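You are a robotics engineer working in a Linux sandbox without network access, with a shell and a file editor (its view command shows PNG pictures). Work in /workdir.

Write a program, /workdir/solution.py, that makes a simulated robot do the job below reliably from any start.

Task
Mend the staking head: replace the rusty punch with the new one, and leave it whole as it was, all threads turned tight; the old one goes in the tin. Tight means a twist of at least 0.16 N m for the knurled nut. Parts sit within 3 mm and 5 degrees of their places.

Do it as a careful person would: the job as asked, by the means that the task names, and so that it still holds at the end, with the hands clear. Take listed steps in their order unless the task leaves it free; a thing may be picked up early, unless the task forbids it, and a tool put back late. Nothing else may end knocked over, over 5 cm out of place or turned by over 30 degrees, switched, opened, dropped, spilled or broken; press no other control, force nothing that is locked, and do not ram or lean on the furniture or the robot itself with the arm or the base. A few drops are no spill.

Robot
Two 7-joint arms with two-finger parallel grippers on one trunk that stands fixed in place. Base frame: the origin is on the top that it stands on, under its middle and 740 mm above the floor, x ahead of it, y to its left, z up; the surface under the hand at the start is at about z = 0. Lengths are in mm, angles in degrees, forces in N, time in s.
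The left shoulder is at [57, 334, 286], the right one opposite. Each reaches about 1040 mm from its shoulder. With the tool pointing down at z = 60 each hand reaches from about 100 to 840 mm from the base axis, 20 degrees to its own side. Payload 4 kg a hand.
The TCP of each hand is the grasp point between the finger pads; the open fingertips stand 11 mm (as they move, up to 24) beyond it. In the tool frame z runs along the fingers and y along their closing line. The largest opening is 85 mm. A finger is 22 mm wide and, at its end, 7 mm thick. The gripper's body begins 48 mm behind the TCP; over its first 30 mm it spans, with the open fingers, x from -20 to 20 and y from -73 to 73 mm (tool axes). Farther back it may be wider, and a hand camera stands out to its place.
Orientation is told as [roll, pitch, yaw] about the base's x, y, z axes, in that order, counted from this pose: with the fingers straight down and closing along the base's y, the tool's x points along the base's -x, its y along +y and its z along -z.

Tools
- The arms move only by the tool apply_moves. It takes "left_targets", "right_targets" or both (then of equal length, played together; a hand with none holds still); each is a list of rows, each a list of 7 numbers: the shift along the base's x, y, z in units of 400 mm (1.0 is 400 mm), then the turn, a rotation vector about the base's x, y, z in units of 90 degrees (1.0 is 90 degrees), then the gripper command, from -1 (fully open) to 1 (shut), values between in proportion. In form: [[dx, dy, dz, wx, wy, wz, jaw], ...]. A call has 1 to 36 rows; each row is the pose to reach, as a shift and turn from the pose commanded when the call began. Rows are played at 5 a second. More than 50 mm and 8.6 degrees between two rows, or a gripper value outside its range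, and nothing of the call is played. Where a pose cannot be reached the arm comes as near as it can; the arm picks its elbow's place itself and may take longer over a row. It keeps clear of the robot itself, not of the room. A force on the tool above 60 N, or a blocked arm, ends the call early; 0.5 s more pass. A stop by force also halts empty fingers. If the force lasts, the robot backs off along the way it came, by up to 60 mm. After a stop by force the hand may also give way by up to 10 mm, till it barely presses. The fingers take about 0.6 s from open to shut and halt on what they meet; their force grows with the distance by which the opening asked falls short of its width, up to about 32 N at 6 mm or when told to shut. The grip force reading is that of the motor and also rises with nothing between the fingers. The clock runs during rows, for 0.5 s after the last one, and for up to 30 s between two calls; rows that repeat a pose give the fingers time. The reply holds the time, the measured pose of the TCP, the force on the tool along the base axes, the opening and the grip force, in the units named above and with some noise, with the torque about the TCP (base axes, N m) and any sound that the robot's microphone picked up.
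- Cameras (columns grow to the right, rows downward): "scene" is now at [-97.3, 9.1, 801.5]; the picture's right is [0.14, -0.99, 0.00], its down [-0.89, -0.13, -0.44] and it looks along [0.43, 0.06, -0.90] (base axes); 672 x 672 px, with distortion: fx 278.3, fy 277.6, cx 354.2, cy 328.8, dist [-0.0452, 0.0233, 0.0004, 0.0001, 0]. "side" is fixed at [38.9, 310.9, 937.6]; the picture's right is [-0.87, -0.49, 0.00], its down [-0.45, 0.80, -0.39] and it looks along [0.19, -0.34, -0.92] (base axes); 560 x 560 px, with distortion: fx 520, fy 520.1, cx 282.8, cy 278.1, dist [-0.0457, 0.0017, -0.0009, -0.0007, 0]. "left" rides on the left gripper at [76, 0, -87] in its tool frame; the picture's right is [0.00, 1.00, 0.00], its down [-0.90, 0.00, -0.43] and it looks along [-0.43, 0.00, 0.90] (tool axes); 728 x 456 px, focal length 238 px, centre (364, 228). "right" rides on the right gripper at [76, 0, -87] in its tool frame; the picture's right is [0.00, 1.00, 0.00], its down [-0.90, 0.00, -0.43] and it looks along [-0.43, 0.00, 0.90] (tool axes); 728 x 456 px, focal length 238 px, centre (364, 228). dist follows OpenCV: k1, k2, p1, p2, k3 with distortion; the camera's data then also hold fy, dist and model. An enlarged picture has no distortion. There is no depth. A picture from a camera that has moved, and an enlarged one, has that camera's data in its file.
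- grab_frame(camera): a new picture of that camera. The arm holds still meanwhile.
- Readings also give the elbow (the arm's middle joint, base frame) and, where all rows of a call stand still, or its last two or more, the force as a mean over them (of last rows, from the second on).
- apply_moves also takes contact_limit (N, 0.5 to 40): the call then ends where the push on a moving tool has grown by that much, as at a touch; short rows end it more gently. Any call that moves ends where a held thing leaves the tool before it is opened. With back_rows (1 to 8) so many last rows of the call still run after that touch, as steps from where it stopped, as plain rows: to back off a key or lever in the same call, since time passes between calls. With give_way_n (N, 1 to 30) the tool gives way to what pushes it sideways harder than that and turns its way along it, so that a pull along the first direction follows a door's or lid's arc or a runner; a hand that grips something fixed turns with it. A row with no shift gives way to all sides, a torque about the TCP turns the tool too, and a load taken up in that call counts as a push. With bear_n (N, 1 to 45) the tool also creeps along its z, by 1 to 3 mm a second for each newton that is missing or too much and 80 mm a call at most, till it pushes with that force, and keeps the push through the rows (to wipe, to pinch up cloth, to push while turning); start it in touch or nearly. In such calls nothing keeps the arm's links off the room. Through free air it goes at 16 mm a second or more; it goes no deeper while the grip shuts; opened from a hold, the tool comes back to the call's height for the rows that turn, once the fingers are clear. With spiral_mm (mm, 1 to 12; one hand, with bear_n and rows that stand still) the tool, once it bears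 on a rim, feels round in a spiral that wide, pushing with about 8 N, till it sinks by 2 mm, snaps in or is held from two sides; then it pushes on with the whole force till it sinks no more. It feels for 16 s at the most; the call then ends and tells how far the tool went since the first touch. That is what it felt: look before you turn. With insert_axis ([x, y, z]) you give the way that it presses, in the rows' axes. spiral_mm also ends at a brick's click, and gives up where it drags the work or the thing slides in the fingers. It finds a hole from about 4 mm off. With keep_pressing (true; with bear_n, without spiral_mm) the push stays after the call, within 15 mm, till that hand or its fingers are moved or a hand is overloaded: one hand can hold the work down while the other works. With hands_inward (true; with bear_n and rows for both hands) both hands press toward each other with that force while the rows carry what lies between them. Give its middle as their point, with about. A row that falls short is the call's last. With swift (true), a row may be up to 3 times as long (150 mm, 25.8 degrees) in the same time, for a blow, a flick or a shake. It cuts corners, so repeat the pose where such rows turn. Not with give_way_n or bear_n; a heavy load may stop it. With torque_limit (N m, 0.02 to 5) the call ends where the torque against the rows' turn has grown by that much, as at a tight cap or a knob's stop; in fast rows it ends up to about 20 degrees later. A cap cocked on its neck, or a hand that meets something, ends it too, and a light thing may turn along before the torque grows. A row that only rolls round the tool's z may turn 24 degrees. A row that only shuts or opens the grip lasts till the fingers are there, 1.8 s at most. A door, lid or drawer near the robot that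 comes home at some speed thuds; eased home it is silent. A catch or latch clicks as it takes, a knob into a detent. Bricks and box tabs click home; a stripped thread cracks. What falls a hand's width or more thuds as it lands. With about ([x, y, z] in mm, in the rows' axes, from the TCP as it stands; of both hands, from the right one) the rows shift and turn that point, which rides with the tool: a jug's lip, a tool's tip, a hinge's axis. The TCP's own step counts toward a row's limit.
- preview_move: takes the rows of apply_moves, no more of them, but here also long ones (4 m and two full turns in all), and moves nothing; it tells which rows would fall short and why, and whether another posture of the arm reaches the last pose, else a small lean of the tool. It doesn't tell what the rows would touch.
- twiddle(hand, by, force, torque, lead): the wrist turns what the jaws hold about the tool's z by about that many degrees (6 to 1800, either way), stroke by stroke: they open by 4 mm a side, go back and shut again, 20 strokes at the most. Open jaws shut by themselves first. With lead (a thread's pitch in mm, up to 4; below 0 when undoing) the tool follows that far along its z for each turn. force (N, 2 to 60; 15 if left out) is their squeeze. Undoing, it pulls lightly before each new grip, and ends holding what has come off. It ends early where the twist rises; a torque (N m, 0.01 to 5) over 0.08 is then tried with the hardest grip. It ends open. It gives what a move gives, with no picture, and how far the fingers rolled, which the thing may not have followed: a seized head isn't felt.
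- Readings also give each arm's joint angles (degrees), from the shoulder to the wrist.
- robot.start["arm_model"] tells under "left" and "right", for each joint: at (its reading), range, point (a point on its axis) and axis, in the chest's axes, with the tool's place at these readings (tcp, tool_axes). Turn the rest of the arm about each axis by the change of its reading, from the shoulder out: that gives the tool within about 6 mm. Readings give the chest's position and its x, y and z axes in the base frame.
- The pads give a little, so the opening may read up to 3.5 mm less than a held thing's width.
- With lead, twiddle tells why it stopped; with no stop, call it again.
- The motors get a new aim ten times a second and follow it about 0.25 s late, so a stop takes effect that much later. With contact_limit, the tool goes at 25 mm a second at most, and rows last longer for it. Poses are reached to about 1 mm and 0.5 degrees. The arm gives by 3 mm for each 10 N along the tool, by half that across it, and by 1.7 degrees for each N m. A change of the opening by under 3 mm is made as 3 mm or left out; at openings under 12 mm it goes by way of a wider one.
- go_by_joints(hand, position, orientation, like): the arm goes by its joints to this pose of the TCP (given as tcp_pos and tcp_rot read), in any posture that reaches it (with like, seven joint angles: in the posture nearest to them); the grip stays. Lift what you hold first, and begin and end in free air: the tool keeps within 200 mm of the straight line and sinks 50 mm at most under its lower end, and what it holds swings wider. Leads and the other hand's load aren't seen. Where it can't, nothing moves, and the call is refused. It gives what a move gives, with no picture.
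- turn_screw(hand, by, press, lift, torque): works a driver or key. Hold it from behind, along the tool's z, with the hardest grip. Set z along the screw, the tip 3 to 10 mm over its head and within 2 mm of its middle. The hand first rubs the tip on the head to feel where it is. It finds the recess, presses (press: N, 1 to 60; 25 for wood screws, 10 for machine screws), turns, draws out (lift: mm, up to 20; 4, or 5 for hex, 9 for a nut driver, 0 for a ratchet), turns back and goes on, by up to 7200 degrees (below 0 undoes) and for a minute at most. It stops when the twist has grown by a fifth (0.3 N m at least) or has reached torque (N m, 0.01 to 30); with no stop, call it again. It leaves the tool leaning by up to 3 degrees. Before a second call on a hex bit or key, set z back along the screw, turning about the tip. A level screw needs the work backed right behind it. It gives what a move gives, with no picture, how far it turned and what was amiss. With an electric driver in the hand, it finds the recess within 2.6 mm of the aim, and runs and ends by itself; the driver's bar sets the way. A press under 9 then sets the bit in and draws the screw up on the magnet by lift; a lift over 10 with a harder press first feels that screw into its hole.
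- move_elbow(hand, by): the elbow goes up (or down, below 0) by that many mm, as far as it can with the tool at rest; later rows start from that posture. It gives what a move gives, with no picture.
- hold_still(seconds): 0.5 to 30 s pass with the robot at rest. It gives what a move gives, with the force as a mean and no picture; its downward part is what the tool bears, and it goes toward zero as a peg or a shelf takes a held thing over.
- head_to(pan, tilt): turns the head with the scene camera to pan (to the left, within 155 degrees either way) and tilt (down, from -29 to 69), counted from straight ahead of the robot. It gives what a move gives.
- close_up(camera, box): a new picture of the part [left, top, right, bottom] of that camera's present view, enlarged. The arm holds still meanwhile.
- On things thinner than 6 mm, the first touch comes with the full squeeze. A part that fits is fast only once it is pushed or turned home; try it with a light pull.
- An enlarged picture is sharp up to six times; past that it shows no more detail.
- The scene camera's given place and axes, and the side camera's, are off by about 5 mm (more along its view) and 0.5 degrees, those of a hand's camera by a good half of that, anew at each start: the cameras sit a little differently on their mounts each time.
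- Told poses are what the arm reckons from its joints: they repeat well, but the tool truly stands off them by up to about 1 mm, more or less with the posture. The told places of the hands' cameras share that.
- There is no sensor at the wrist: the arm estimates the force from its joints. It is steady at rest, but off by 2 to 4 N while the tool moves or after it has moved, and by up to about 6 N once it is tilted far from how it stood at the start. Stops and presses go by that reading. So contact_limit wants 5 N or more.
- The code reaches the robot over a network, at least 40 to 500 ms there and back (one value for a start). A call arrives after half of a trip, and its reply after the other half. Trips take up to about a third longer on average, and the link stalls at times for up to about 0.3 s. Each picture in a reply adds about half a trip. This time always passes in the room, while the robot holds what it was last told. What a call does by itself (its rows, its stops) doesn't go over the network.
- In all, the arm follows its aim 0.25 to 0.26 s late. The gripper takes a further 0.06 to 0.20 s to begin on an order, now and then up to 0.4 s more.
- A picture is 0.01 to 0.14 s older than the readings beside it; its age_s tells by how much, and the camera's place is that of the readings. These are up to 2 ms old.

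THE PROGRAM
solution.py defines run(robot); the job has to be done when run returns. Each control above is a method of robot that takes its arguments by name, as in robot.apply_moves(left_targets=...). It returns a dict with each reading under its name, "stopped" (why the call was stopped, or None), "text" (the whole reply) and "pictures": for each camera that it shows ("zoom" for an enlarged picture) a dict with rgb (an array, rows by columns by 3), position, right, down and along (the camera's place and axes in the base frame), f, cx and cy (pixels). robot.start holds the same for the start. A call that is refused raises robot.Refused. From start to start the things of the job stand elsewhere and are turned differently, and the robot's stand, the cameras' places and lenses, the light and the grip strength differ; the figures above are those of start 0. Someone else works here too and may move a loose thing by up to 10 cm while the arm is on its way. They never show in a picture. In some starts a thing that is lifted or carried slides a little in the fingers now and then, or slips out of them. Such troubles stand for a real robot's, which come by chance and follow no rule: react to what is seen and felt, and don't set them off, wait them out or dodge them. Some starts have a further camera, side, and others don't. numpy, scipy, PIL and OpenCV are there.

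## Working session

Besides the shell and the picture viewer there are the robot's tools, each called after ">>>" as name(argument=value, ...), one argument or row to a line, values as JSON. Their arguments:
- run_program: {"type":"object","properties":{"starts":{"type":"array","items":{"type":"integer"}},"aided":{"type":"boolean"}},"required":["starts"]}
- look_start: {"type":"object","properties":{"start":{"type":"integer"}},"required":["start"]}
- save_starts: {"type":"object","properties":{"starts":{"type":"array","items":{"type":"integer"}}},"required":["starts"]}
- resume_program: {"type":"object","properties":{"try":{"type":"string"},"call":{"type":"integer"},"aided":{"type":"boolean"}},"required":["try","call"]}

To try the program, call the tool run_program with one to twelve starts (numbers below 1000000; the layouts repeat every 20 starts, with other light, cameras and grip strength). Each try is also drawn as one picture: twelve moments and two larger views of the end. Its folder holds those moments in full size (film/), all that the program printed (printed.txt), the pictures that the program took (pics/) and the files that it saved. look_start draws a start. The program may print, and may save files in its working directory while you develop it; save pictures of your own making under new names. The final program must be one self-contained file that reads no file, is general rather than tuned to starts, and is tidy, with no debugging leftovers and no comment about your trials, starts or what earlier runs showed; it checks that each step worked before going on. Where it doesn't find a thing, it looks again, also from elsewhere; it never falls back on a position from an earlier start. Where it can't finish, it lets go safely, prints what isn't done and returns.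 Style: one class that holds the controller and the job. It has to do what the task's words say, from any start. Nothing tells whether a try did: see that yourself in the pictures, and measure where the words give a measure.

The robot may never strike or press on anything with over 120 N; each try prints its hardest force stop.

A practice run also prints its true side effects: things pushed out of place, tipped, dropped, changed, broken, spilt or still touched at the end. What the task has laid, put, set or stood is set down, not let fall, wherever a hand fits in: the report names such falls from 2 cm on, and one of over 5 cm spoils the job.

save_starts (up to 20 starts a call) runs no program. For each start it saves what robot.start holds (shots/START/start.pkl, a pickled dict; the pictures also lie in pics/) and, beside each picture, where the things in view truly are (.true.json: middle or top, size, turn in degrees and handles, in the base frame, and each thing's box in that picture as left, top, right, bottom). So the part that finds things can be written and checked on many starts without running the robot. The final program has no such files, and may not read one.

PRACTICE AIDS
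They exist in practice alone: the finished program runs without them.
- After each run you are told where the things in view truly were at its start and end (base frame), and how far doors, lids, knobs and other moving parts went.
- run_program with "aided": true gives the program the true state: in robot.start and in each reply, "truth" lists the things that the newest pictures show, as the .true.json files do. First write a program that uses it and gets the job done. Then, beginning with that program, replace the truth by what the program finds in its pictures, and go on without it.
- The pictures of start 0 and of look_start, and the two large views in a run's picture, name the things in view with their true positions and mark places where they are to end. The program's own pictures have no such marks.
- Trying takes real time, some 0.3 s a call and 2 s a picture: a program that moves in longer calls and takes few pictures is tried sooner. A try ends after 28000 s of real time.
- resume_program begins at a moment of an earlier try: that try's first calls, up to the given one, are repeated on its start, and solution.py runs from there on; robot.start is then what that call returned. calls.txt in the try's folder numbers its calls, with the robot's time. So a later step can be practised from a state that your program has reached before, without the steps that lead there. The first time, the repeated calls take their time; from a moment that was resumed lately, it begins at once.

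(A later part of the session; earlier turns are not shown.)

View /workdir/runs/046_start1047/film.png

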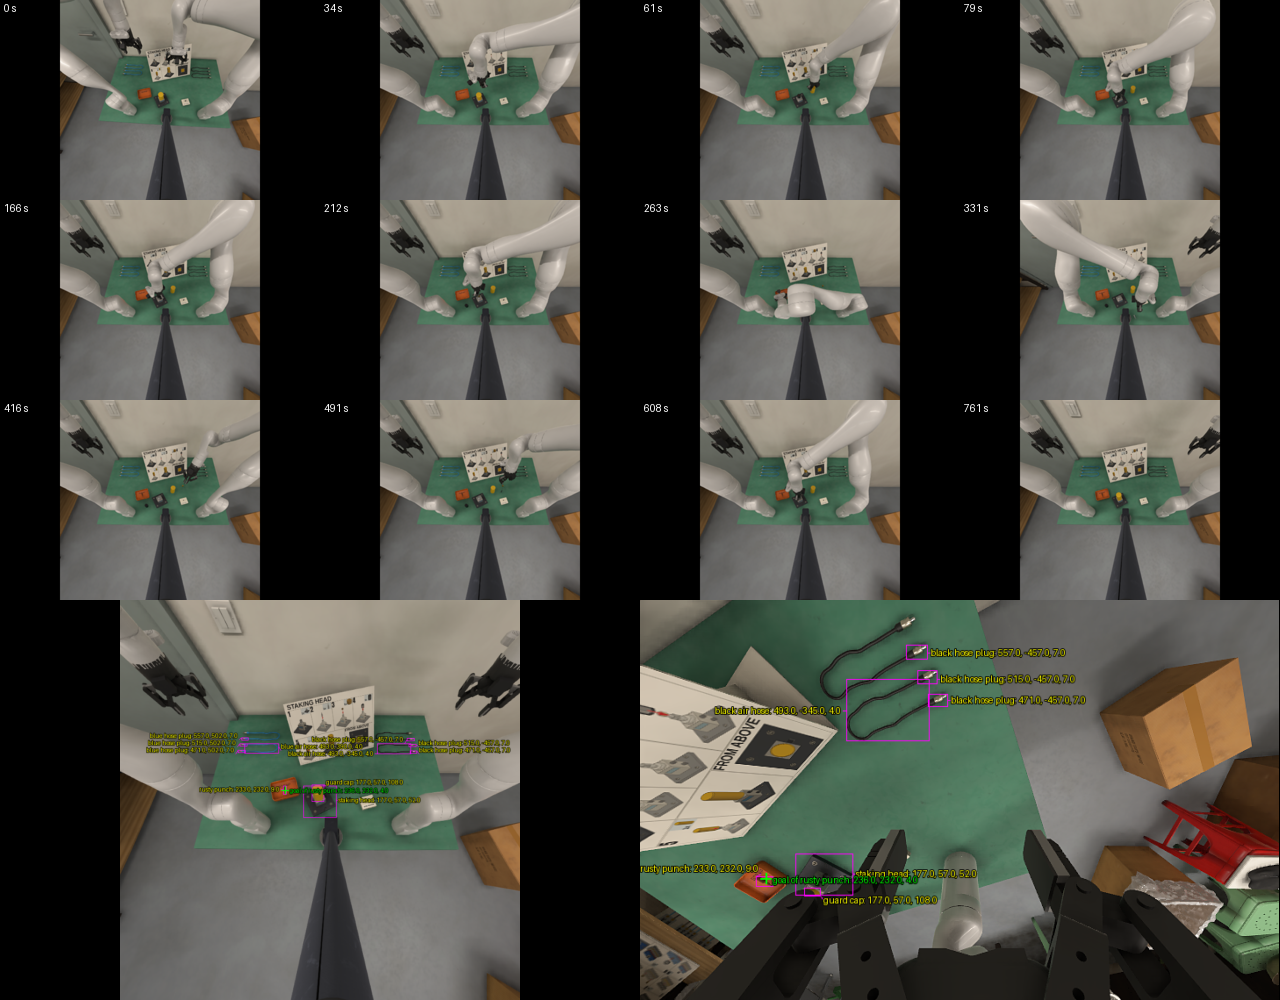

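```bash
cd /workdir && sed -n 420,860p solution.py
```

```text
            options = [(self.rate(stance, part, on_head=True), stance, 0)
                       for stance in self.stances_over(self.head[:2], spec.rest, pitch)]
            aim = self.go_best(options, self.stack_top() + 22 - spec.rest, back=32)
            self.check_hold()
            if not self.find_axis(self.view_of_head(), 8):
                raise RuntimeError('the head is not seen from the hand')
            pitch, turns = self.resting_pitch(self.held.pose)
            if turns:
                raise RuntimeError(f'the {part} has turned in the fingers')
            home = self.stances_over(self.head[:2], self.head[2] + spec.rest, pitch, [aim[3]])[0]
            above = self.raised(home, self.stack_top() + 6 - spec.rest)
            self.move([np.r_[home[:2], aim[2], home[3:]], above], step=10)
            if self.check_hold():
                continue
            self.lower(self.raised(home, -8), spec.push, slack=10.5)
            if self.stance()[2] > home[2] + 4.5 and attempt:
                self.stay(bear_n=spec.push, spiral_mm=4, insert_axis=[0, 0, -1])
            if self.stance()[2] < home[2] + 4.5:
                self.release()
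                self.stack.append(part)
                self.places[part] = (self.head + UP * spec.seat, LEVEL)
                return
            self.move([np.r_[self.stance()[:2], aim[2], home[3:]]], step=4)
        raise RuntimeError(f'the {part} does not go in')

    def unscrew(self, height):
        """Undo the nut that sits at a height and end holding it; the last turns go with a light pull."""
        spec, yaw = PARTS[NUT], self.stance()[3]
        if height - self.head[2] < spec.rest - 2:
            reply = self.call('twiddle', hand=self.hand, by=-720, force=30, torque=0.5, lead=-THREAD_LEAD)
            if self.width() < 2 * spec.radius + 2:
                self.openings[self.hand] = 0
                return
            if reply['stopped']:
                raise RuntimeError(f'the nut does not turn ({reply["stopped"]})')
        grip = self.grip_stance(NUT, (self.head + UP * spec.rest, LEVEL), yaw - STROKE / 2, 0)
        stalls = 0
        for _ in range(14):
            self.fingers(2 * spec.radius + 14)
            self.move([self.stance() + [0, 0, 0, self.turn_toward(grip) / 2, 0], grip])
            self.fingers(0)
            stalls += self.move([self.stance() + [0, 0, 1.5, STROKE, 0]], torque_limit=0.42)
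            if not self.move([self.raised(self.stance(), 8)], step=0.6, contact_limit=6):
                return
            if stalls == 3:
                break
        raise RuntimeError('the nut does not come off')

    def tighten(self):
        """Screw the nut down till the twist rises, and rises again at once in a new grip."""
        spec = PARTS[NUT]
        self.move([self.grip_stance(NUT, (self.head + UP * spec.rest, LEVEL), self.stance()[3], 0)], step=5)
        for _ in range(6):
            reply = self.call('twiddle', hand=self.hand, by=1800, force=20, torque=NUT_TORQUE, lead=THREAD_LEAD)
            if reply['stopped'] and 'rose to the torque' not in reply['stopped']:
                break
            if reply['stopped'] and float(reply['fingers rolled']) < 45:
                self.fingers(2 * spec.radius + ROOMY)
                return
        self.fingers(2 * spec.radius + ROOMY)
        raise RuntimeError(f'the nut is not tight ({reply["stopped"] or "it keeps turning"})')

    def release(self):
        """Open the fingers; the thin cap can cling to a pad, so they first wipe down along it."""
        grasp, self.held = self.held, None
        if grasp.part == CAP:
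            self.fingers(grasp.width + 5)
            self.move([self.raised(self.stance(), -9)], step=2, contact_limit=8)
        self.fingers(grasp.width + ROOMY)

    def miss(self, part, pose, stance, doubt):
        """Note a stance that has been tried in vain, and how much that speaks against the part being there."""
        self.misses.append(Record(at=self.middle(part, pose)[:2], stance=stance, doubt=doubt))

    def misses_at(self, point):
        return [miss for miss in self.misses if np.linalg.norm(miss.at - point[:2]) < 20]

    def cost_of_misses(self, point, stance):
        changes = [self.wrap(miss.stance - stance)[3:] for miss in self.misses_at(point)]
        return sum(150 * (abs(self.wrap(2 * change[0])) < 70) + 150 * (abs(change).max() < 12) for change in changes)

    def forget(self, part):
        """A part is no longer where it was known to be."""
        self.places[part] = None
        if part in self.stack:
            self.stack.remove(part)

    def locate(self, part):
        if part in self.stack:
            return self.places.get(part) or (self.head + UP * PARTS[part].seat, LEVEL)
        if self.places.get(part) is None:
            self.places[part] = self.search(part)
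        return self.places[part]

    def in_tin(self, pose):
        return self.distance(self.tin, self.middle(OLD, pose)[:2]) < -5 and pose[0][2] < TIN_TOP + 30

    # ------------------------------------------------------------------ geometry of grips

    @staticmethod
    def frame(stance):
        return Rotation.from_euler('yz', [stance[4], stance[3]], degrees=True).as_matrix() @ TOOL_DOWN

    @staticmethod
    def raised(stance, by):
        return stance + [0, 0, by, 0, 0]

    @staticmethod
    def wrap(angle):
        return (angle + 180) % 360 - 180

    @staticmethod
    def heading(yaw):
        return np.array([np.cos(np.radians(yaw)), np.sin(np.radians(yaw)), 0])

    @staticmethod
    def bearing(direction):
        return np.degrees(np.arctan2(direction[1], direction[0]))

    @staticmethod
    def stands(pose):
        return abs(pose[1][2, 2]) > 0.7

    @staticmethod
    def leans(pose):
        return 0.14 < abs(pose[1][2, 2]) < 0.97

    @staticmethod
    def axes_along(axis):
        z = axis / np.linalg.norm(axis)
        x = np.cross(LEVEL[np.abs(z).argmin()], z)
        x /= np.linalg.norm(x)
        return np.column_stack([x, np.cross(z, x), z])

    @staticmethod
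    def turned(pose, pivot, axis, angles):
        return [(pivot + turn @ (pose[0] - pivot), turn @ pose[1])
                for turn in Rotation.from_rotvec(np.outer(angles, axis), degrees=True).as_matrix()]

    @staticmethod
    def tip(width):
        """How far the fingertips stand beyond the TCP: they swing on 57.5 mm links."""
        return -33.3 + np.sqrt(57.5 ** 2 - (width / 2 - 5.6) ** 2)

    @staticmethod
    def middle(part, pose):
        return pose[0] + pose[1][:, 2] * PARTS[part].length / 2

    @staticmethod
    def resting_pitch(in_tool):
        """The pitch to set a held part down with, and how many quarter turns that leaves it from upright."""
        axis = in_tool[1][:, 2]
        if abs(axis[1]) > 0.7:
            return 0, 1
        upright = np.degrees(np.arctan2(axis[0], -axis[2]))
        for quarters in (0, 1, -1, 2):
            pitch = Mender.wrap(upright + 90 * quarters)
            if PITCH_RANGE[0] <= pitch <= PITCH_RANGE[1]:
                return pitch, abs(quarters)

    def pad_reach(self, axes, width, direction):
        """How far the pads stand out from the TCP in a direction."""
        along = direction @ axes
        return ((PAD.half - PAD.corner) * abs(along[0]) + (self.tip(width) - PAD.corner) * along[2] + PAD.corner)

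    def grasp(self, part, pose, tool):
        """How a part sits in a tool once the jaws have centred and squared it."""
        spec, axis = PARTS[part], pose[1][:, 2] @ tool[1]
        by_ends = abs(axis[1]) > 0.7
        axes = self.axes_along(axis * ([0, 1, 0] if by_ends else [1, 0, 1]))
        middle = (self.middle(part, pose) - tool[0]) @ tool[1] * [1, 0, 1]
        return Record(part=part, pose=(middle - axes[:, 2] * spec.length / 2, axes),
                      width=spec.length if by_ends else 2 * spec.radius)

    def fits_in(self, grasp):
        """Whether a part can go on the head as it is held."""
        pitch, turns = self.resting_pitch(grasp.pose)
        return turns == 0 and -15 < pitch < 40

    def grip_stance(self, part, pose, yaw, pitch):
        spec, axis, middle = PARTS[part], pose[1][:, 2], self.middle(part, pose)
        axes = self.frame([0, 0, 0, yaw, pitch])
        by_ends = abs(axis @ axes[:, 1]) > 0.7
        width = spec.length if by_ends else 2 * spec.radius
        if self.stands(pose) or by_ends:
            corner = np.clip(-pitch / 30, -1, 1) * (PAD.half - PAD.corner)
            at = np.r_[(middle - axes @ [corner, 0, self.tip(width) - PAD.corner])[:2], middle[2]]
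        else:
            at = pose[0] + axis * (spec.side_grip + self.pad_reach(axes, width, -axis))
        low = spec.grip - spec.length / 2 if self.stands(pose) else max(1.5 - spec.radius, -12)
        return np.r_[at + UP * (low + self.pad_reach(axes, width, -UP)), yaw, pitch]

    def held_pose(self, stance):
        axes = self.frame(stance)
        return stance[:3] + axes @ self.held.pose[0], axes @ self.held.pose[1]

    def bottom(self, part, pose):
        spec, rise = PARTS[part], pose[1][2, 2]
        return pose[0][2] + min(rise, 0) * spec.length - spec.radius * np.sqrt(max(1 - rise ** 2, 0))

    def settled(self, part, pose, ground):
        """The pose in which a part comes to rest when it is let go just above the ground."""
        spec, standing = PARTS[part], self.stands(pose) and not self.leans(pose)
        axes = self.axes_along(pose[1][:, 2] * ([0, 0, 1] if standing else [1, 1, 0]))
        middle = np.r_[self.middle(part, pose)[:2], ground + (spec.length / 2 if standing else spec.radius)]
        return middle - axes[:, 2] * spec.length / 2, axes

    def lowest(self, stance):
        """The height of the lowest point of the hand and of what it holds."""
        low = stance[2] - self.pad_reach(self.frame(stance), self.held.width if self.held else 20, -UP)
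        return min(low, self.bottom(self.held.part, self.held_pose(stance))) if self.held else low

    def stances_over(self, spot, ground, pitch, yaws=range(0, 360, 20)):
        """Stances in which the held part rests on the ground with its middle over a spot."""
        stances = []
        for yaw in yaws:
            stance = np.array([0, 0, 0, yaw, pitch], float)
            middle = self.middle(self.held.part, self.held_pose(stance))
            stances.append(stance + [*(spot - middle[:2]), ground - self.lowest(stance), 0, 0])
        return stances

    # ------------------------------------------------------------------ room to work

    @staticmethod
    def prism(at, top, half=(0, 0), radius=0, yaw=0, base=-np.inf):
        c, s = np.cos(np.radians(yaw)), np.sin(np.radians(yaw))
        return Record(at=np.array(at[:2], float), base=base, top=top, half=np.array(half, float), radius=radius,
                      axes=np.array([[c, -s], [s, c]]))

    @staticmethod
    def distance(prism, xy):
        """Signed distance from the footprint of a prism."""
        q = np.abs((xy - prism.at) @ prism.axes) - prism.half
        return np.linalg.norm(q.clip(0), axis=-1) + q.max(-1).clip(None, 0) - prism.radius

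    @staticmethod
    def on_map(layer, xy):
        index = np.clip(np.round((xy - MAP[0, 0]) / CELL).astype(int), 0, np.array(layer.shape) - 1)
        return layer[index[..., 0], index[..., 1]]

    def prism_of(self, part, pose):
        spec, axis, middle = PARTS[part], pose[1][:, 2], self.middle(part, pose)
        if self.stands(pose):
            return self.prism(middle, middle[2] + spec.length / 2, radius=spec.radius)
        return self.prism(middle, middle[2] + spec.radius, (spec.length / 2, spec.radius), yaw=self.bearing(axis))

    def stack_top(self):
        return max([HOLDER_TOP] + [PARTS[part].seat + PARTS[part].length for part in self.stack])

    def platforms(self):
        """Flat tops that a part can lie on, besides the bench."""
        floor = Record(**{**vars(self.tin), 'top': TIN_FLOOR})
        return [self.prism(self.head, PLATE_TOP, (60, 60), yaw=self.head_yaw), self.block, floor]

    def head_fittings(self):
        """The body of the head and the screws in its plate."""
        screws = [self.head + 61 * self.heading(self.head_yaw + turn) for turn in range(45, 360, 90)]
        return [self.prism(self.head, BODY_TOP, (26, 26), yaw=self.head_yaw)] + [
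            self.prism(at, PLATE_TOP + 3, radius=7) for at in screws]

    def obstacles(self, but=None, on_head=False, from_above=True):
        """All that is in the way; for a hand that comes from above, so is the space under the mast's bracket."""
        ahead, base = self.heading(self.pan), -np.inf if from_above else 84
        mast = [self.prism((0, 0), 47, radius=48), self.prism((0, 0), 112, (34, 34)),
                self.prism(35 * ahead, 112, (40, 27), yaw=self.pan, base=base),
                self.prism(-65 * ahead, 900, radius=55, base=base)]
        prisms = self.platforms() + self.head_fittings() + mast + [self.tin]
        prisms += [self.prism(shoulder, 420, radius=55) for shoulder in self.shoulders.values()]
        if not on_head:
            prisms += [self.prism(self.head, 75, radius=19), self.prism(self.head, self.stack_top(), radius=max(
                [10] + [PARTS[part].radius for part in self.stack]))]
        return prisms + [self.prism_of(part, pose) for part, pose in self.places.items()
                         if pose is not None and part != but and part not in self.stack]

    @staticmethod
    @lru_cache
    def hand_points(opening):
        """Points on the fingers, the links, the camera and the wrist, in the tool frame."""
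        z, y = Mender.tip(opening), opening / 2
        boxes = (((-11, y, z - 36), (11, y + 7, z - 1)), ((-7, y + 13, z - 36), (7, y + 13, z - 7)),
                 ((-15, y, z - 36), (15, y + 24, z - 36)), ((-20, 5, z - 50), (20, 58 + 0.2 * opening, z - 50)),
                 ((-20, 5, -80), (20, 58 + 0.2 * opening, -80)), ((60, 6, -120), (100, 18, -76)),
                 ((40, 6, -115), (80, 46, -115)))
        points = [np.stack(np.meshgrid(*[np.linspace(a, b, int(np.ceil((b - a) / 11)) + 1) for a, b in zip(*box)]),
                           -1).reshape(-1, 3) for box in boxes]
        backs = [*range(75, 150, 9), *range(150, 350, 25)]
        points += [[44 * Mender.heading(yaw) - UP * back for yaw in range(0, 181, 15) for back in backs]]
        points = np.vstack(points)
        return np.vstack([points, points * [1, -1, 1]])

    def gap(self, points, prisms, at):
        """The least distance of points from the prisms and the leaflet; the tin is hollow for work at a place in it."""
        over_slope = 0.45 * points[:, 2] - 0.9 * (np.abs(points[:, 0]) - self.leaflet_foot) - 12
        gaps = [np.max([self.on_map(self.leaflet, points[:, :2]) - 4, points[:, 2] - 275, over_slope], 0).min()]
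        for prism in prisms:
            flat = self.distance(prism, points[:, :2])
            if prism is self.tin and self.distance(prism, at[:2]) < 0:
                flat = np.abs(flat - 9) - 12
            gaps.append(np.max([flat, points[:, 2] - prism.top, prism.base - points[:, 2]], 0).min())
        return min(gaps)

    def clearance(self, stance, part, opening, on_head=False, from_above=True):
        floor = self.lowest(stance)
        prisms = [prism for prism in self.obstacles(part, on_head or part in self.stack, from_above) if prism.top > floor + 0.3]
        return self.gap(stance[:3] + self.hand_points(opening) @ self.frame(stance).T, prisms, stance)

    def strain(self, hand, stance):
        """How far the wrist is outside the comfortable range from its shoulder and from the mast."""
        wrist = stance[:3] - WRIST * self.frame(stance)[:, 2]
        span = np.linalg.norm(wrist - self.shoulders[hand])
        return max(300 - span, span - 600, 0) + 200 * (span < 250 or span > 715) + max(120 - np.hypot(*wrist[:2]), 0)

    def easy_yaw(self, hand, at):
        """The yaw that leaves the last joint in the middle of its range."""
        return self.bearing(self.shoulders[hand][:2] - at[:2])

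    def crowding(self, stance, part, opening, on_head=False):
        """The cost of a stance by how near the hand comes to other things."""
        return self.cost_of_gap(self.clearance(stance, part, opening, on_head))

    @staticmethod
    def cost_of_gap(gap):
        return 2 * max(30 - gap, 0) + 10 * max(6 - gap, 0) + 80 * max(1 - gap, 0) if gap > -3 else np.inf

    def effort(self, hand, stance):
        """The cost of a stance by how far it leans, twists and strains an arm."""
        twist = abs(self.wrap(stance[3] - self.easy_yaw(hand, stance)))
        return max(0.7 * stance[4], -1.6 * stance[4]) + 0.1 * twist + max(twist - 130, 0) + 0.6 * self.strain(hand, stance)

    def rate(self, stance, part=None, on_head=False):
        """The whole cost of a stance for the working hand, with room to let go."""
        opening = self.held.width + ROOMY if self.held else WIDE_OPEN
        return self.crowding(stance, part, opening, on_head) + self.effort(self.hand, stance)

    def spots(self):
        """Free places on the bench, well off its edges, near the head and in reach, each with its cost."""
        xy = MAP[::5, ::5].reshape(-1, 2)
        room = np.min([self.on_map(self.free, xy)] + [self.distance(prism, xy) for prism in self.obstacles()], 0)
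        span = np.linalg.norm(xy - self.shoulders[self.hand][:2], axis=1)
        way = np.linalg.norm(xy - self.head[:2], axis=1)
        wants = ((2, 65 - room), (0.3, 100 - room), (0.5, 150 - self.on_map(self.inside, xy)), (0.1, way), (0.5, way - 300),
                 (0.5, 300 - span), (0.5, span - 600), (0.5, 120 - xy[:, 0]), (0.4, 210 - np.linalg.norm(xy, axis=1)))
        cost = sum(weight * lack.clip(0) for weight, lack in wants)
        cost[(room < 28) | (xy[:, 0] < 50)] = np.inf
        spots = []
        while len(spots) < 8 and np.isfinite(cost.min()):
            spots.append((cost.min(), xy[cost.argmin()]))
            cost[np.linalg.norm(xy - spots[-1][1], axis=1) < 40] = np.inf
        return spots

    # ------------------------------------------------------------------ motion

    def call(self, name, **arguments):
        try:
            reply = getattr(self.robot, name)(**arguments)
        except self.robot.Refused as refusal:
            raise RuntimeError(f'{name} was refused: {refusal}') from refusal
        if 'left_tcp_pos' in reply:
            self.readings = reply
        if self.held and ('left the tool' in (reply['stopped'] or '') or self.width() < 1.5):
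            part, self.held = self.held.part, None
            self.call('hold_still', seconds=2)
            raise RuntimeError(f'the {part} left the fingers')
        return reply

    def width(self):
        return self.readings[f'{self.hand}_grip_width']

    def stance(self):
        _, pitch, yaw = self.readings[f'{self.hand}_tcp_rot']
        return np.array([*self.readings[f'{self.hand}_tcp_pos'], yaw, pitch], float)

    def tool(self):
        turn = Rotation.from_euler('xyz', self.readings[f'{self.hand}_tcp_rot'], degrees=True)
        return self.stance()[:3], turn.as_matrix() @ TOOL_DOWN

    def between(self, goals, step, turn):
        """Stances from the present one through the goals, each yaw reached by the shorter way."""
        path = [self.stance()]
        for goal in goals:
            change = goal - path[-1]
            change[3] = self.wrap(change[3])
            count = int(max(np.linalg.norm(change[:3]) / step, np.linalg.norm(change[3:]) / turn)) + 1
            path += list(path[-1] + np.outer(np.arange(1, count + 1) / count, change))
        return path[1:]

    def rows(self, path):
        origin, axes = self.tool()
        jaw = 1 - 2 * self.openings[self.hand] / WIDE_OPEN
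        return {f'{self.hand}_targets': [
            np.r_[(stance[:3] - origin) / 400,
                  Rotation.from_matrix(self.frame(stance) @ axes.T).as_rotvec(degrees=True) / 90, jaw].tolist()
            for stance in path]}

    def move(self, goals, step=40, must_reach=True, **options):
        """Go through the goals; tell whether the move ended early, at a touch or at the end of the arm's reach."""
        self.parked.discard(self.hand)
        path = self.between(goals, step, 7.5)
        while path:
            count = 36 if np.ptp([stance[3] for stance in path[:36]]) < 160 else 22
            rows, path = path[:count], path[count:]
            stopped = self.call('apply_moves', **self.rows(rows), **options)['stopped']
            short = np.linalg.norm(self.stance()[:3] - rows[-1][:3]) > 12
            if (stopped and options) or (short and not stopped and not must_reach):
                return True
            if stopped or short:
                raise RuntimeError(f'the {self.hand} arm stopped short ({stopped or "out of reach"})')
        return False

    def lower(self, goal, force, slack=1.5):
        """Go straight down till a touch; tell whether it got to within the slack of the goal."""
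        for _ in range(3):
            start = self.stance()[2]
            self.move([np.r_[goal[:2], start, goal[3:]], goal], step=2 if self.held else 4, contact_limit=force)
            if self.stance()[2] < goal[2] + slack:
                return True
            if self.stance()[2] > start - 1.5 or force > 10:
                break
        return False

    def fingers(self, opening):
        self.openings[self.hand] = opening
        self.stay()

    def stay(self, **options):
        row = [0] * 6 + [1 - 2 * self.openings[self.hand] / WIDE_OPEN]
        self.call('apply_moves', **{f'{self.hand}_targets': [row] * 2}, **options)

    def clear_height(self, stance):
        return stance[2] + CLEAR_HEIGHT - self.lowest(stance)

    def rise(self):
        if not self.held and self.openings[self.hand] == 0:
            self.fingers(min(max(self.width() + 18, 32), WIDE_OPEN))
        now = self.stance()
        if now[2] < self.clear_height(now):
            self.move([np.r_[now[:2], self.clear_height(now), now[3:]]], step=20)

    def turn_toward(self, goal):
        """The turn to the yaw of a stance that leaves the last joint nearest to the middle of its range."""
        now = self.stance()
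```

```bash
cd /workdir && python - <<'E'
import itertools
L=[l.split() for l in open('runs/046_start1047/calls.txt')]
for k,g in itertools.groupby(L,key=lambda l:l[3]):
    g=list(g)
    if 280<float(g[0][1])<560: print(g[0][0],g[0][1],k,len(g),' '.join(g[0][4:])[:100])
E
ls runs/046_start1047/pics | head -200 | tr '\n' ' '; sed -n 860,1040p solution.py
```

```text
133 281.4 close_up 1 
134 282.9 apply_moves 1 
135 283.0 close_up 1 
136 284.4 apply_moves 1 
137 284.5 close_up 1 
138 285.7 preview_move 1 
139 288.5 apply_moves 2 
141 289.8 close_up 1 
142 291.6 apply_moves 2 
144 296.7 close_up 1 
145 298.2 apply_moves 2 
147 299.7 preview_move 1 
148 302.8 apply_moves 1 
149 305.4 hold_still 1 
150 306.8 apply_moves 1 
151 307.0 preview_move 1 
152 311.0 apply_moves 1 
153 311.1 close_up 2 
155 312.8 preview_move 1 
156 317.4 apply_moves 2 
158 319.1 close_up 1 
159 319.6 preview_move 1 
160 322.8 apply_moves 2 
162 323.8 close_up 1 
163 324.5 preview_move 1 
164 327.1 apply_moves 2 
166 328.1 close_up 1 
167 329.2 preview_move 1 
168 330.7 apply_moves 2 
170 331.6 close_up 1 
171 332.7 preview_move 1 
172 334.8 apply_moves 2 
174 335.8 close_up 1 
175 340.0 preview_move 1 
176 342.0 apply_moves 2 
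178 343.0 close_up 1 
179 347.2 preview_move 1 
180 348.6 apply_moves 2 
182 349.6 close_up 1 
183 351.3 preview_move 1 
184 354.0 apply_moves 2 
186 354.9 grab_frame 1 
187 355.2 close_up 1 
188 356.0 preview_move 1 
189 358.6 apply_moves 2 
191 360.3 close_up 1 
192 361.5 apply_moves 2 
194 365.4 close_up 1 
195 367.7 apply_moves 2 
197 371.2 preview_move 1 
198 375.0 apply_moves 2 
200 376.9 close_up 1 
201 378.2 apply_moves 4 
205 384.3 close_up 1 
206 386.6 apply_moves 1 
207 386.7 preview_move 1 
208 391.9 apply_moves 1 
209 392.0 preview_move 1 
210 396.6 apply_moves 2 
212 398.5 close_up 1 
213 399.6 apply_moves 2 
215 403.6 close_up 1 
216 405.3 apply_moves 2 
218 407.2 preview_move 16 
234 415.8 apply_moves 2 
236 417.7 close_up 1 
237 419.1 apply_moves 4 
241 425.2 close_up 1 
242 426.7 preview_move 1 
243 430.8 apply_moves 2 
245 432.1 close_up 1 
246 433.2 apply_moves 2 
248 438.4 close_up 1 
249 440.1 apply_moves 2 
251 441.6 preview_move 116 
367 457.9 apply_moves 4 
371 463.0 preview_move 1 
372 466.4 apply_moves 1 
373 471.5 go_by_joints 1 
374 471.6 close_up 2 
376 473.4 preview_move 1 
377 477.9 apply_moves 2 
379 480.1 close_up 1 
380 480.6 preview_move 1 
381 484.4 apply_moves 2 
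383 485.3 close_up 1 
384 486.1 preview_move 1 
385 490.7 apply_moves 2 
387 491.6 close_up 1 
388 493.8 preview_move 1 
389 497.2 apply_moves 1 
390 497.3 preview_move 1 
391 501.8 apply_moves 2 
393 503.1 close_up 1 
394 504.2 apply_moves 2 
396 509.4 close_up 1 
397 510.9 apply_moves 2 
399 512.4 preview_move 1 
400 515.6 apply_moves 2 
402 516.8 close_up 2 
404 519.6 apply_moves 1 
405 519.7 close_up 1 
406 522.4 apply_moves 3 
409 525.8 preview_move 1 
410 527.2 apply_moves 2 
412 528.3 close_up 2 
414 531.1 apply_moves 1 
415 531.2 close_up 1 
416 535.1 apply_moves 2 
418 536.6 preview_move 1 
419 538.3 apply_moves 2 
421 539.8 close_up 1 
422 540.9 preview_move 1 
423 543.5 apply_moves 2 
425 545.3 close_up 1 
426 546.4 apply_moves 2 
428 550.3 close_up 1 
429 552.0 apply_moves 2 
431 553.5 preview_move 1 
432 556.7 apply_moves 2 
434 557.6 close_up 2 
000_left.json 000_left.png 000_right.json 000_right.png 000_scene.json 000_scene.png 000_side.json 000_side.png 015_zoom.json 015_zoom.png 021_zoom.json 021_zoom.png 023_zoom.json 023_zoom.png 025_zoom.json 025_zoom.png 030_zoom.json 030_zoom.png 035_zoom.json 035_zoom.png 045_zoom.json 045_zoom.png 049_zoom.json 049_zoom.png 055_zoom.json 055_zoom.png 060_zoom.json 060_zoom.png 097_zoom.json 097_zoom.png 102_zoom.json 102_zoom.png 107_zoom.json 107_zoom.png 116_zoom.json 116_zoom.png 121_zoom.json 121_zoom.png 126_zoom.json 126_zoom.png 135_right.json 135_right.png 139_zoom.json 139_zoom.png 145_zoom.json 145_zoom.png 149_right.json 149_right.png 157_zoom.json 157_zoom.png 159_zoom.json 159_zoom.png 161_zoom.json 161_zoom.png 165_zoom.json 165_zoom.png 169_zoom.json 169_zoom.png 178_zoom.json 178_zoom.png 179_zoom.json 179_zoom.png 184_zoom.json 184_zoom.png 188_zoom.json 188_zoom.png 192_zoom.json 192_zoom.png 197_zoom.json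 197_zoom.png 201_zoom.json 201_zoom.png 205_zoom.json 205_zoom.png 210_zoom.json 210_zoom.png 214_left.json 214_left.png 215_zoom.json 215_zoom.png 219_zoom.json 219_zoom.png 222_zoom.json 222_zoom.png 229_zoom.json 229_zoom.png 234_zoom.json 234_zoom.png 242_zoom.json 242_zoom.png 245_zoom.json 245_zoom.png 267_zoom.json 267_zoom.png 272_zoom.json 272_zoom.png 276_zoom.json 276_zoom.png 280_zoom.json 280_zoom.png 407_zoom.json 407_zoom.png 408_zoom.json 408_zoom.png 412_zoom.json 412_zoom.png 416_zoom.json 416_zoom.png 421_zoom.json 421_zoom.png 427_zoom.json 427_zoom.png 430_zoom.json 430_zoom.png 437_zoom.json 437_zoom.png 438_zoom.json 438_zoom.png 440_zoom.json 440_zoom.png 447_zoom.json 447_zoom.png 448_zoom.json 448_zoom.png 450_zoom.json 450_zoom.png 456_zoom.json 456_zoom.png 461_zoom.json 461_zoom.png 464_zoom.json 464_zoom.png 470_zoom.json 470_zoom.png 471_zoom.json 471_zoom.png 473_zoom.json 473_zoom.png 479_zoom.json 479_zoom.png 486_zoom.json 486_zoom.png 489_zoom.json 489_zoom.png 495_zoom.json 495_zoom.png 496_zoom.json 496_zoom.png 498_zoom.json 498_zoom.png 512_zoom.json 512_zoom.png 516_zoom.json 516_zoom.png 519_zoom.json 519_zoom.png 525_zoom.json 525_zoom.png 526_zoom.json 526_zoom.png 528_zoom.json 528_zoom.png 538_zoom.json 538_zoom.png         now = self.stance()
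        side = 1 if self.hand == 'right' else -1
        drift = self.wrap(self.easy_yaw(self.hand, goal) - self.easy_yaw(self.hand, now))
        roll = self.readings[f'{self.hand}_joint angles'][6] - side * drift
        turn = self.wrap(goal[3] - now[3])
        return min((turn - 360, turn, turn + 360), key=lambda option: abs(roll + side * option))

    def route(self, goal, onward=()):
        """A way to a stance above everything on the bench that the arm can follow, or None."""
        now = self.stance()
        height = max(self.clear_height(now), self.clear_height(goal))
        first = np.r_[now[:2], max(now[2], height), now[3:]]
        last = np.r_[goal[:2], max(goal[2], height), now[3] + self.turn_toward(goal), goal[4]]
        for bend in (0, 120):
            goals = [first + (last - first) * share + [bend * (0 < share < 1), 0, 0, 0, 0]
                     for share in (0, 1 / 3, 2 / 3, 1)] + [goal]
            text = self.call('preview_move', **self.rows(self.between(goals + list(onward), 300, 60)))['text']
            if 'every row is in reach' in text:
                return goals
            if 'no clear posture' in text:
                break
        return None

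    def go_best(self, options, lift, back=0, way_out=0, required=True):
        """Go over the cheapest stance that the arm reaches and can rise from; return where it hovers.

        An option is (cost, stance, opening), perhaps with further stances that the arm has to get to from there.
        """
        for cost, stance, opening, *further in sorted(options, key=lambda option: option[0])[:40]:
            if not np.isfinite(cost):
                break
            hover = stance + [*back * self.heading(stance[3]) + UP * lift, 0, 0]
            goals = self.route(hover, [self.raised(stance, lift), stance, *further, self.raised([stance, *further][-1], way_out)])
            if goals and not self.move(goals[:-1], must_reach=False):
                self.openings[self.hand] = opening
                self.move(goals[-1:], step=25)
                return hover
        if required:
            self.stuck = self.hand
            raise RuntimeError('no clear way leads there')
        return None

    def go_with_best_hand(self, options, lift, onward=None, way_out=0):
        """The same with the hand that has it easier there and at the place to go on to; None if neither gets there."""
        priced = {}
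        for hand in self.shoulders:
            extra = 25 * (hand != self.hand)
            if onward is not None:
                extra += self.strain(hand, np.r_[onward[:2], 60, 0, 0]) / 2 + 400 * (hand == self.stuck)
            priced[hand] = [(cost + extra + self.effort(hand, stance), stance, *rest)
                            for cost, stance, *rest in options if np.isfinite(cost)]
        for hand in sorted(filter(priced.get, priced), key=lambda name: min(option[0] for option in priced[name])):
            self.use(hand)
            hover = self.go_best(priced[hand], lift, way_out=way_out, required=False)
            if hover is not None:
                return hover
        return None

    def use(self, hand):
        if hand != self.hand:
            self.park()
            self.hand = hand
        if hand not in self.mounts:
            self.calibrate()

    def park(self):
        """Take the hand to its own side, with the elbow out of the other arm's way."""
        if self.hand in self.parked:
            return
        self.rise()
        side = np.sign(self.shoulders[self.hand][1])
        at, joints = np.multiply(PARK_AT, [1, side, 1]), np.multiply(PARK_JOINTS, [side, 1, 1, 1, 1, 1, 1])
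        yaw = float(self.easy_yaw(self.hand, at))
        goals = self.route(np.r_[at, yaw, 0]) or self.route(np.r_[at, self.stance()[3], 0])
        there = goals is not None and not self.move(goals, must_reach=False)
        if not there:
            self.move([np.r_[self.stance()[:2], at[2], self.stance()[3], 0]], must_reach=False)
        if not there or np.abs(self.readings[f'{self.hand}_joint angles'] - joints).max() > 40:
            if not any(self.unwind(at, yaw, joints) for _ in range(4)) and not there:
                raise RuntimeError(f'the {self.hand} arm finds no way to its side')
        self.parked.add(self.hand)

    def unwind(self, at, yaw, joints):
        """Bring the arm to a pose in a given posture; tell whether a way was found."""
        try:
            self.call('go_by_joints', hand=self.hand, position=at.tolist(), orientation=[0, 0, yaw], like=joints.tolist())
        except RuntimeError:
            return False
        return True

    def park_both(self):
        working = self.hand
        for hand in sorted(self.shoulders, key=lambda name: -abs(self.readings[f'{name}_tcp_pos'][1])):
            self.hand = hand
            self.park()
        self.hand = working

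    # ------------------------------------------------------------------ pictures

    def picture(self, camera, box=None):
        """A picture with its camera; a hand camera's place is corrected by its calibration."""
        if box is None:
            data = self.call('grab_frame', camera=camera)['pictures'][camera]
        else:
            data = self.call('close_up', camera=camera, box=[float(edge) for edge in box])['pictures']['zoom']
        view = Record(rgb=np.ascontiguousarray(data['rgb']), f=data['f'], centre=np.array([data['cx'], data['cy']]) - 0.5,
                      eye=np.array(data['position'], float), tool=None, near=None, enough=30, width=self.width(),
                      axes=np.array([data['right'], data['down'], data['along']], float))
        if camera in self.mounts:
            axes = Rotation.from_matrix(view.axes.T @ CAMERA_AXES).as_matrix()
            view.tool = (view.eye - axes @ CAMERA_AT, axes)
            view.eye, view.axes = view.tool[0] + axes @ self.mounts[camera][0], self.mounts[camera][1] @ axes.T
        return view

    def close_view(self, point, size):
        """An enlarged picture from the hand that shows so many mm round a point."""
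        origin, axes = self.tool()
        at, looks = self.mounts[self.hand]
        local = looks @ ((point - origin) @ axes - at)
        lens = self.lenses[self.hand]
        frame = np.array(lens['rgb'].shape[1::-1], float)
        half = np.clip(size * lens['f'] * np.linalg.norm(local) / local[2] ** 2, 42, frame[1] / 2) * frame / frame[1]
        middle = np.clip(local[:2] / local[2] * lens['f'] + [lens['cx'], lens['cy']], half, frame - half)
        return self.picture(self.hand, [*(middle - half), *(middle + half)])

    def scene_view(self):
        self.park_both()
        lens = self.lenses['scene']
        half = 0.55 * lens['f']
        view = self.picture('scene', [lens['cx'] - half, lens['cy'] - half, lens['cx'] + half, lens['cy'] + half])
        view.eye[:2] += self.scene_error
        return view

    @staticmethod
    def project(view, points):
        local = (points - view.eye) @ view.axes.T
        return local[..., :2] / local[..., 2:].clip(1) * view.f + view.centre

    def flatten(self, view, image, height):
        """An image of a view laid on the map, as if all in it were at one height."""
        pixels = self.project(view, np.dstack([MAP, np.full(MAP.shape[:2], height)])).astype(np.float32)
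        return cv2.remap(image, pixels[..., 0], pixels[..., 1], cv2.INTER_LINEAR)

    @staticmethod
    def coloured(view, colour):
        hsv = cv2.cvtColor(cv2.blur(view.rgb, (3, 3)), cv2.COLOR_RGB2HSV).astype(np.float32)
        low, high = COLOURS['bench']
        bench = (hsv[..., 0] > low[0]) & (hsv[..., 0] < high[0]) & (hsv[..., 1] > low[1])
        hsv[..., 2] /= np.median(hsv[..., 2][bench]) if bench.mean() > 0.03 else 100
        return np.float32(cv2.inRange(hsv, *COLOURS[colour]) > 0)

    @staticmethod
    def mean_over(layer, pattern):
        return cv2.filter2D(np.float32(layer), -1, np.float32(pattern) / pattern.sum(), borderType=cv2.BORDER_CONSTANT)

    @staticmethod
    def depth_in(region):
        """For each cell of a region on the map, the distance to its border."""
        return cv2.distanceTransform(np.uint8(region), cv2.DIST_L2, 3).clip(0, 500) * CELL

    def ring_mean(self, layer, inner, outer):
        span = np.arange(-int(outer / CELL), int(outer / CELL) + 1) * CELL
        radius = np.hypot(*np.meshgrid(span, span))
        return self.mean_over(layer, (radius >= inner) & (radius <= outer))

    # ------------------------------------------------------------------ the layout of the bench

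    def find_layout(self):
        """Look from the head, and from other angles as long as something is missing."""
        self.park_both()
        self.head = self.tin = self.block = None
        for pan, tilt in ((0, 69), (35, 66), (-35, 66), (0, 52)):
            self.call('head_to', pan=pan, tilt=tilt)
            self.pan = pan
            view = self.scene_view()
            self.find_head(view)
            if self.head is not None:
                self.tin = self.tin or self.find_tin(view)
                self.block = self.block or self.find_block(view)
                if self.tin and self.block:
                    break
```

```bash
cd /workdir && cat dev/pm.py; ls runs/046_start1047/film
```

```text
import sys,cv2,numpy as np
ims=[]
for a in sys.argv[1:]:
    r,k=a.split(':'); im=cv2.imread(f'/workdir/runs/{r}/pics/{int(k):03d}_zoom.png'); im=cv2.resize(im,(480,300)); cv2.putText(im,a,(5,20),0,0.6,(255,255,255),2); ims.append(im)
while len(ims)%3: ims.append(ims[0]*0)
cv2.imwrite('/tmp/m.png',np.vstack([np.hstack(ims[i:i+3]) for i in range(0,len(ims),3)]))
00_0s.png
01_34s.png
02_61s.png
03_79s.png
04_166s.png
05_212s.png
06_263s.png
07_331s.png
08_416s.png
09_491s.png
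10_608s.png
11_761s.png
```

```bash
cd /workdir && for s in 1036 1037 1038 1039 1040 1041 1042 1043 1044 1045 1046 1047; do echo -n "$s: "; grep twiddle runs/046_start$s/calls.txt | awk '{printf "%s(%ss) ",$1,$2}'; echo; done; grep -n -A8 twiddle runs/046_start1041/calls.txt | tail -24; grep -h -o '"knurled nut"[^}]*' shots/*/pics/*.true.json 2>/dev/null | head -3
```

```text
1036: 49(132.0s) 215(459.7s) 216(486.2s) 217(497.6s) 
1037: 53(150.6s) 229(535.6s) 230(562.2s) 231(574.0s) 
1038: 52(145.8s) 463(984.6s) 464(1010.3s) 465(1021.8s) 
1039: 52(160.8s) 290(691.3s) 291(717.6s) 292(729.9s) 
1040: 124(259.3s) 323(647.8s) 324(673.2s) 325(684.7s) 
1041: 52(139.4s) 201(431.8s) 202(456.9s) 203(468.3s) 
1042: 49(141.0s) 214(486.8s) 215(513.9s) 216(526.6s) 
1043: 49(134.6s) 200(439.5s) 201(465.4s) 202(476.8s) 
1044: 60(155.0s) 197(450.1s) 198(475.9s) 199(487.3s) 
1045: 53(144.3s) 205(480.8s) 206(506.9s) 207(519.3s) 
1046: 53(141.8s) 202(472.1s) 203(497.4s) 204(508.9s) 
1047: 53(140.6s) 465(672.1s) 466(698.1s) 467(709.5s) 
52:52 139.4 s twiddle
53-53 140.3 s apply_moves
54-54 145.3 s apply_moves
55-55 147.9 s apply_moves
56-56 149.2 s apply_moves
57-57 152.6 s apply_moves
58-58 154.2 s apply_moves
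59-59 155.6 s apply_moves
60-60 158.9 s apply_moves
--
201:201 431.8 s twiddle
202:202 456.9 s twiddle
203:203 468.3 s twiddle
204-204 469.4 s apply_moves
205-205 469.5 s preview_move
206-206 474.1 s apply_moves
207-207 475.3 s apply_moves
208-208 475.4 s close_up
209-209 476.3 s preview_move
210-210 478.2 s apply_moves
211-211 479.2 s apply_moves
```

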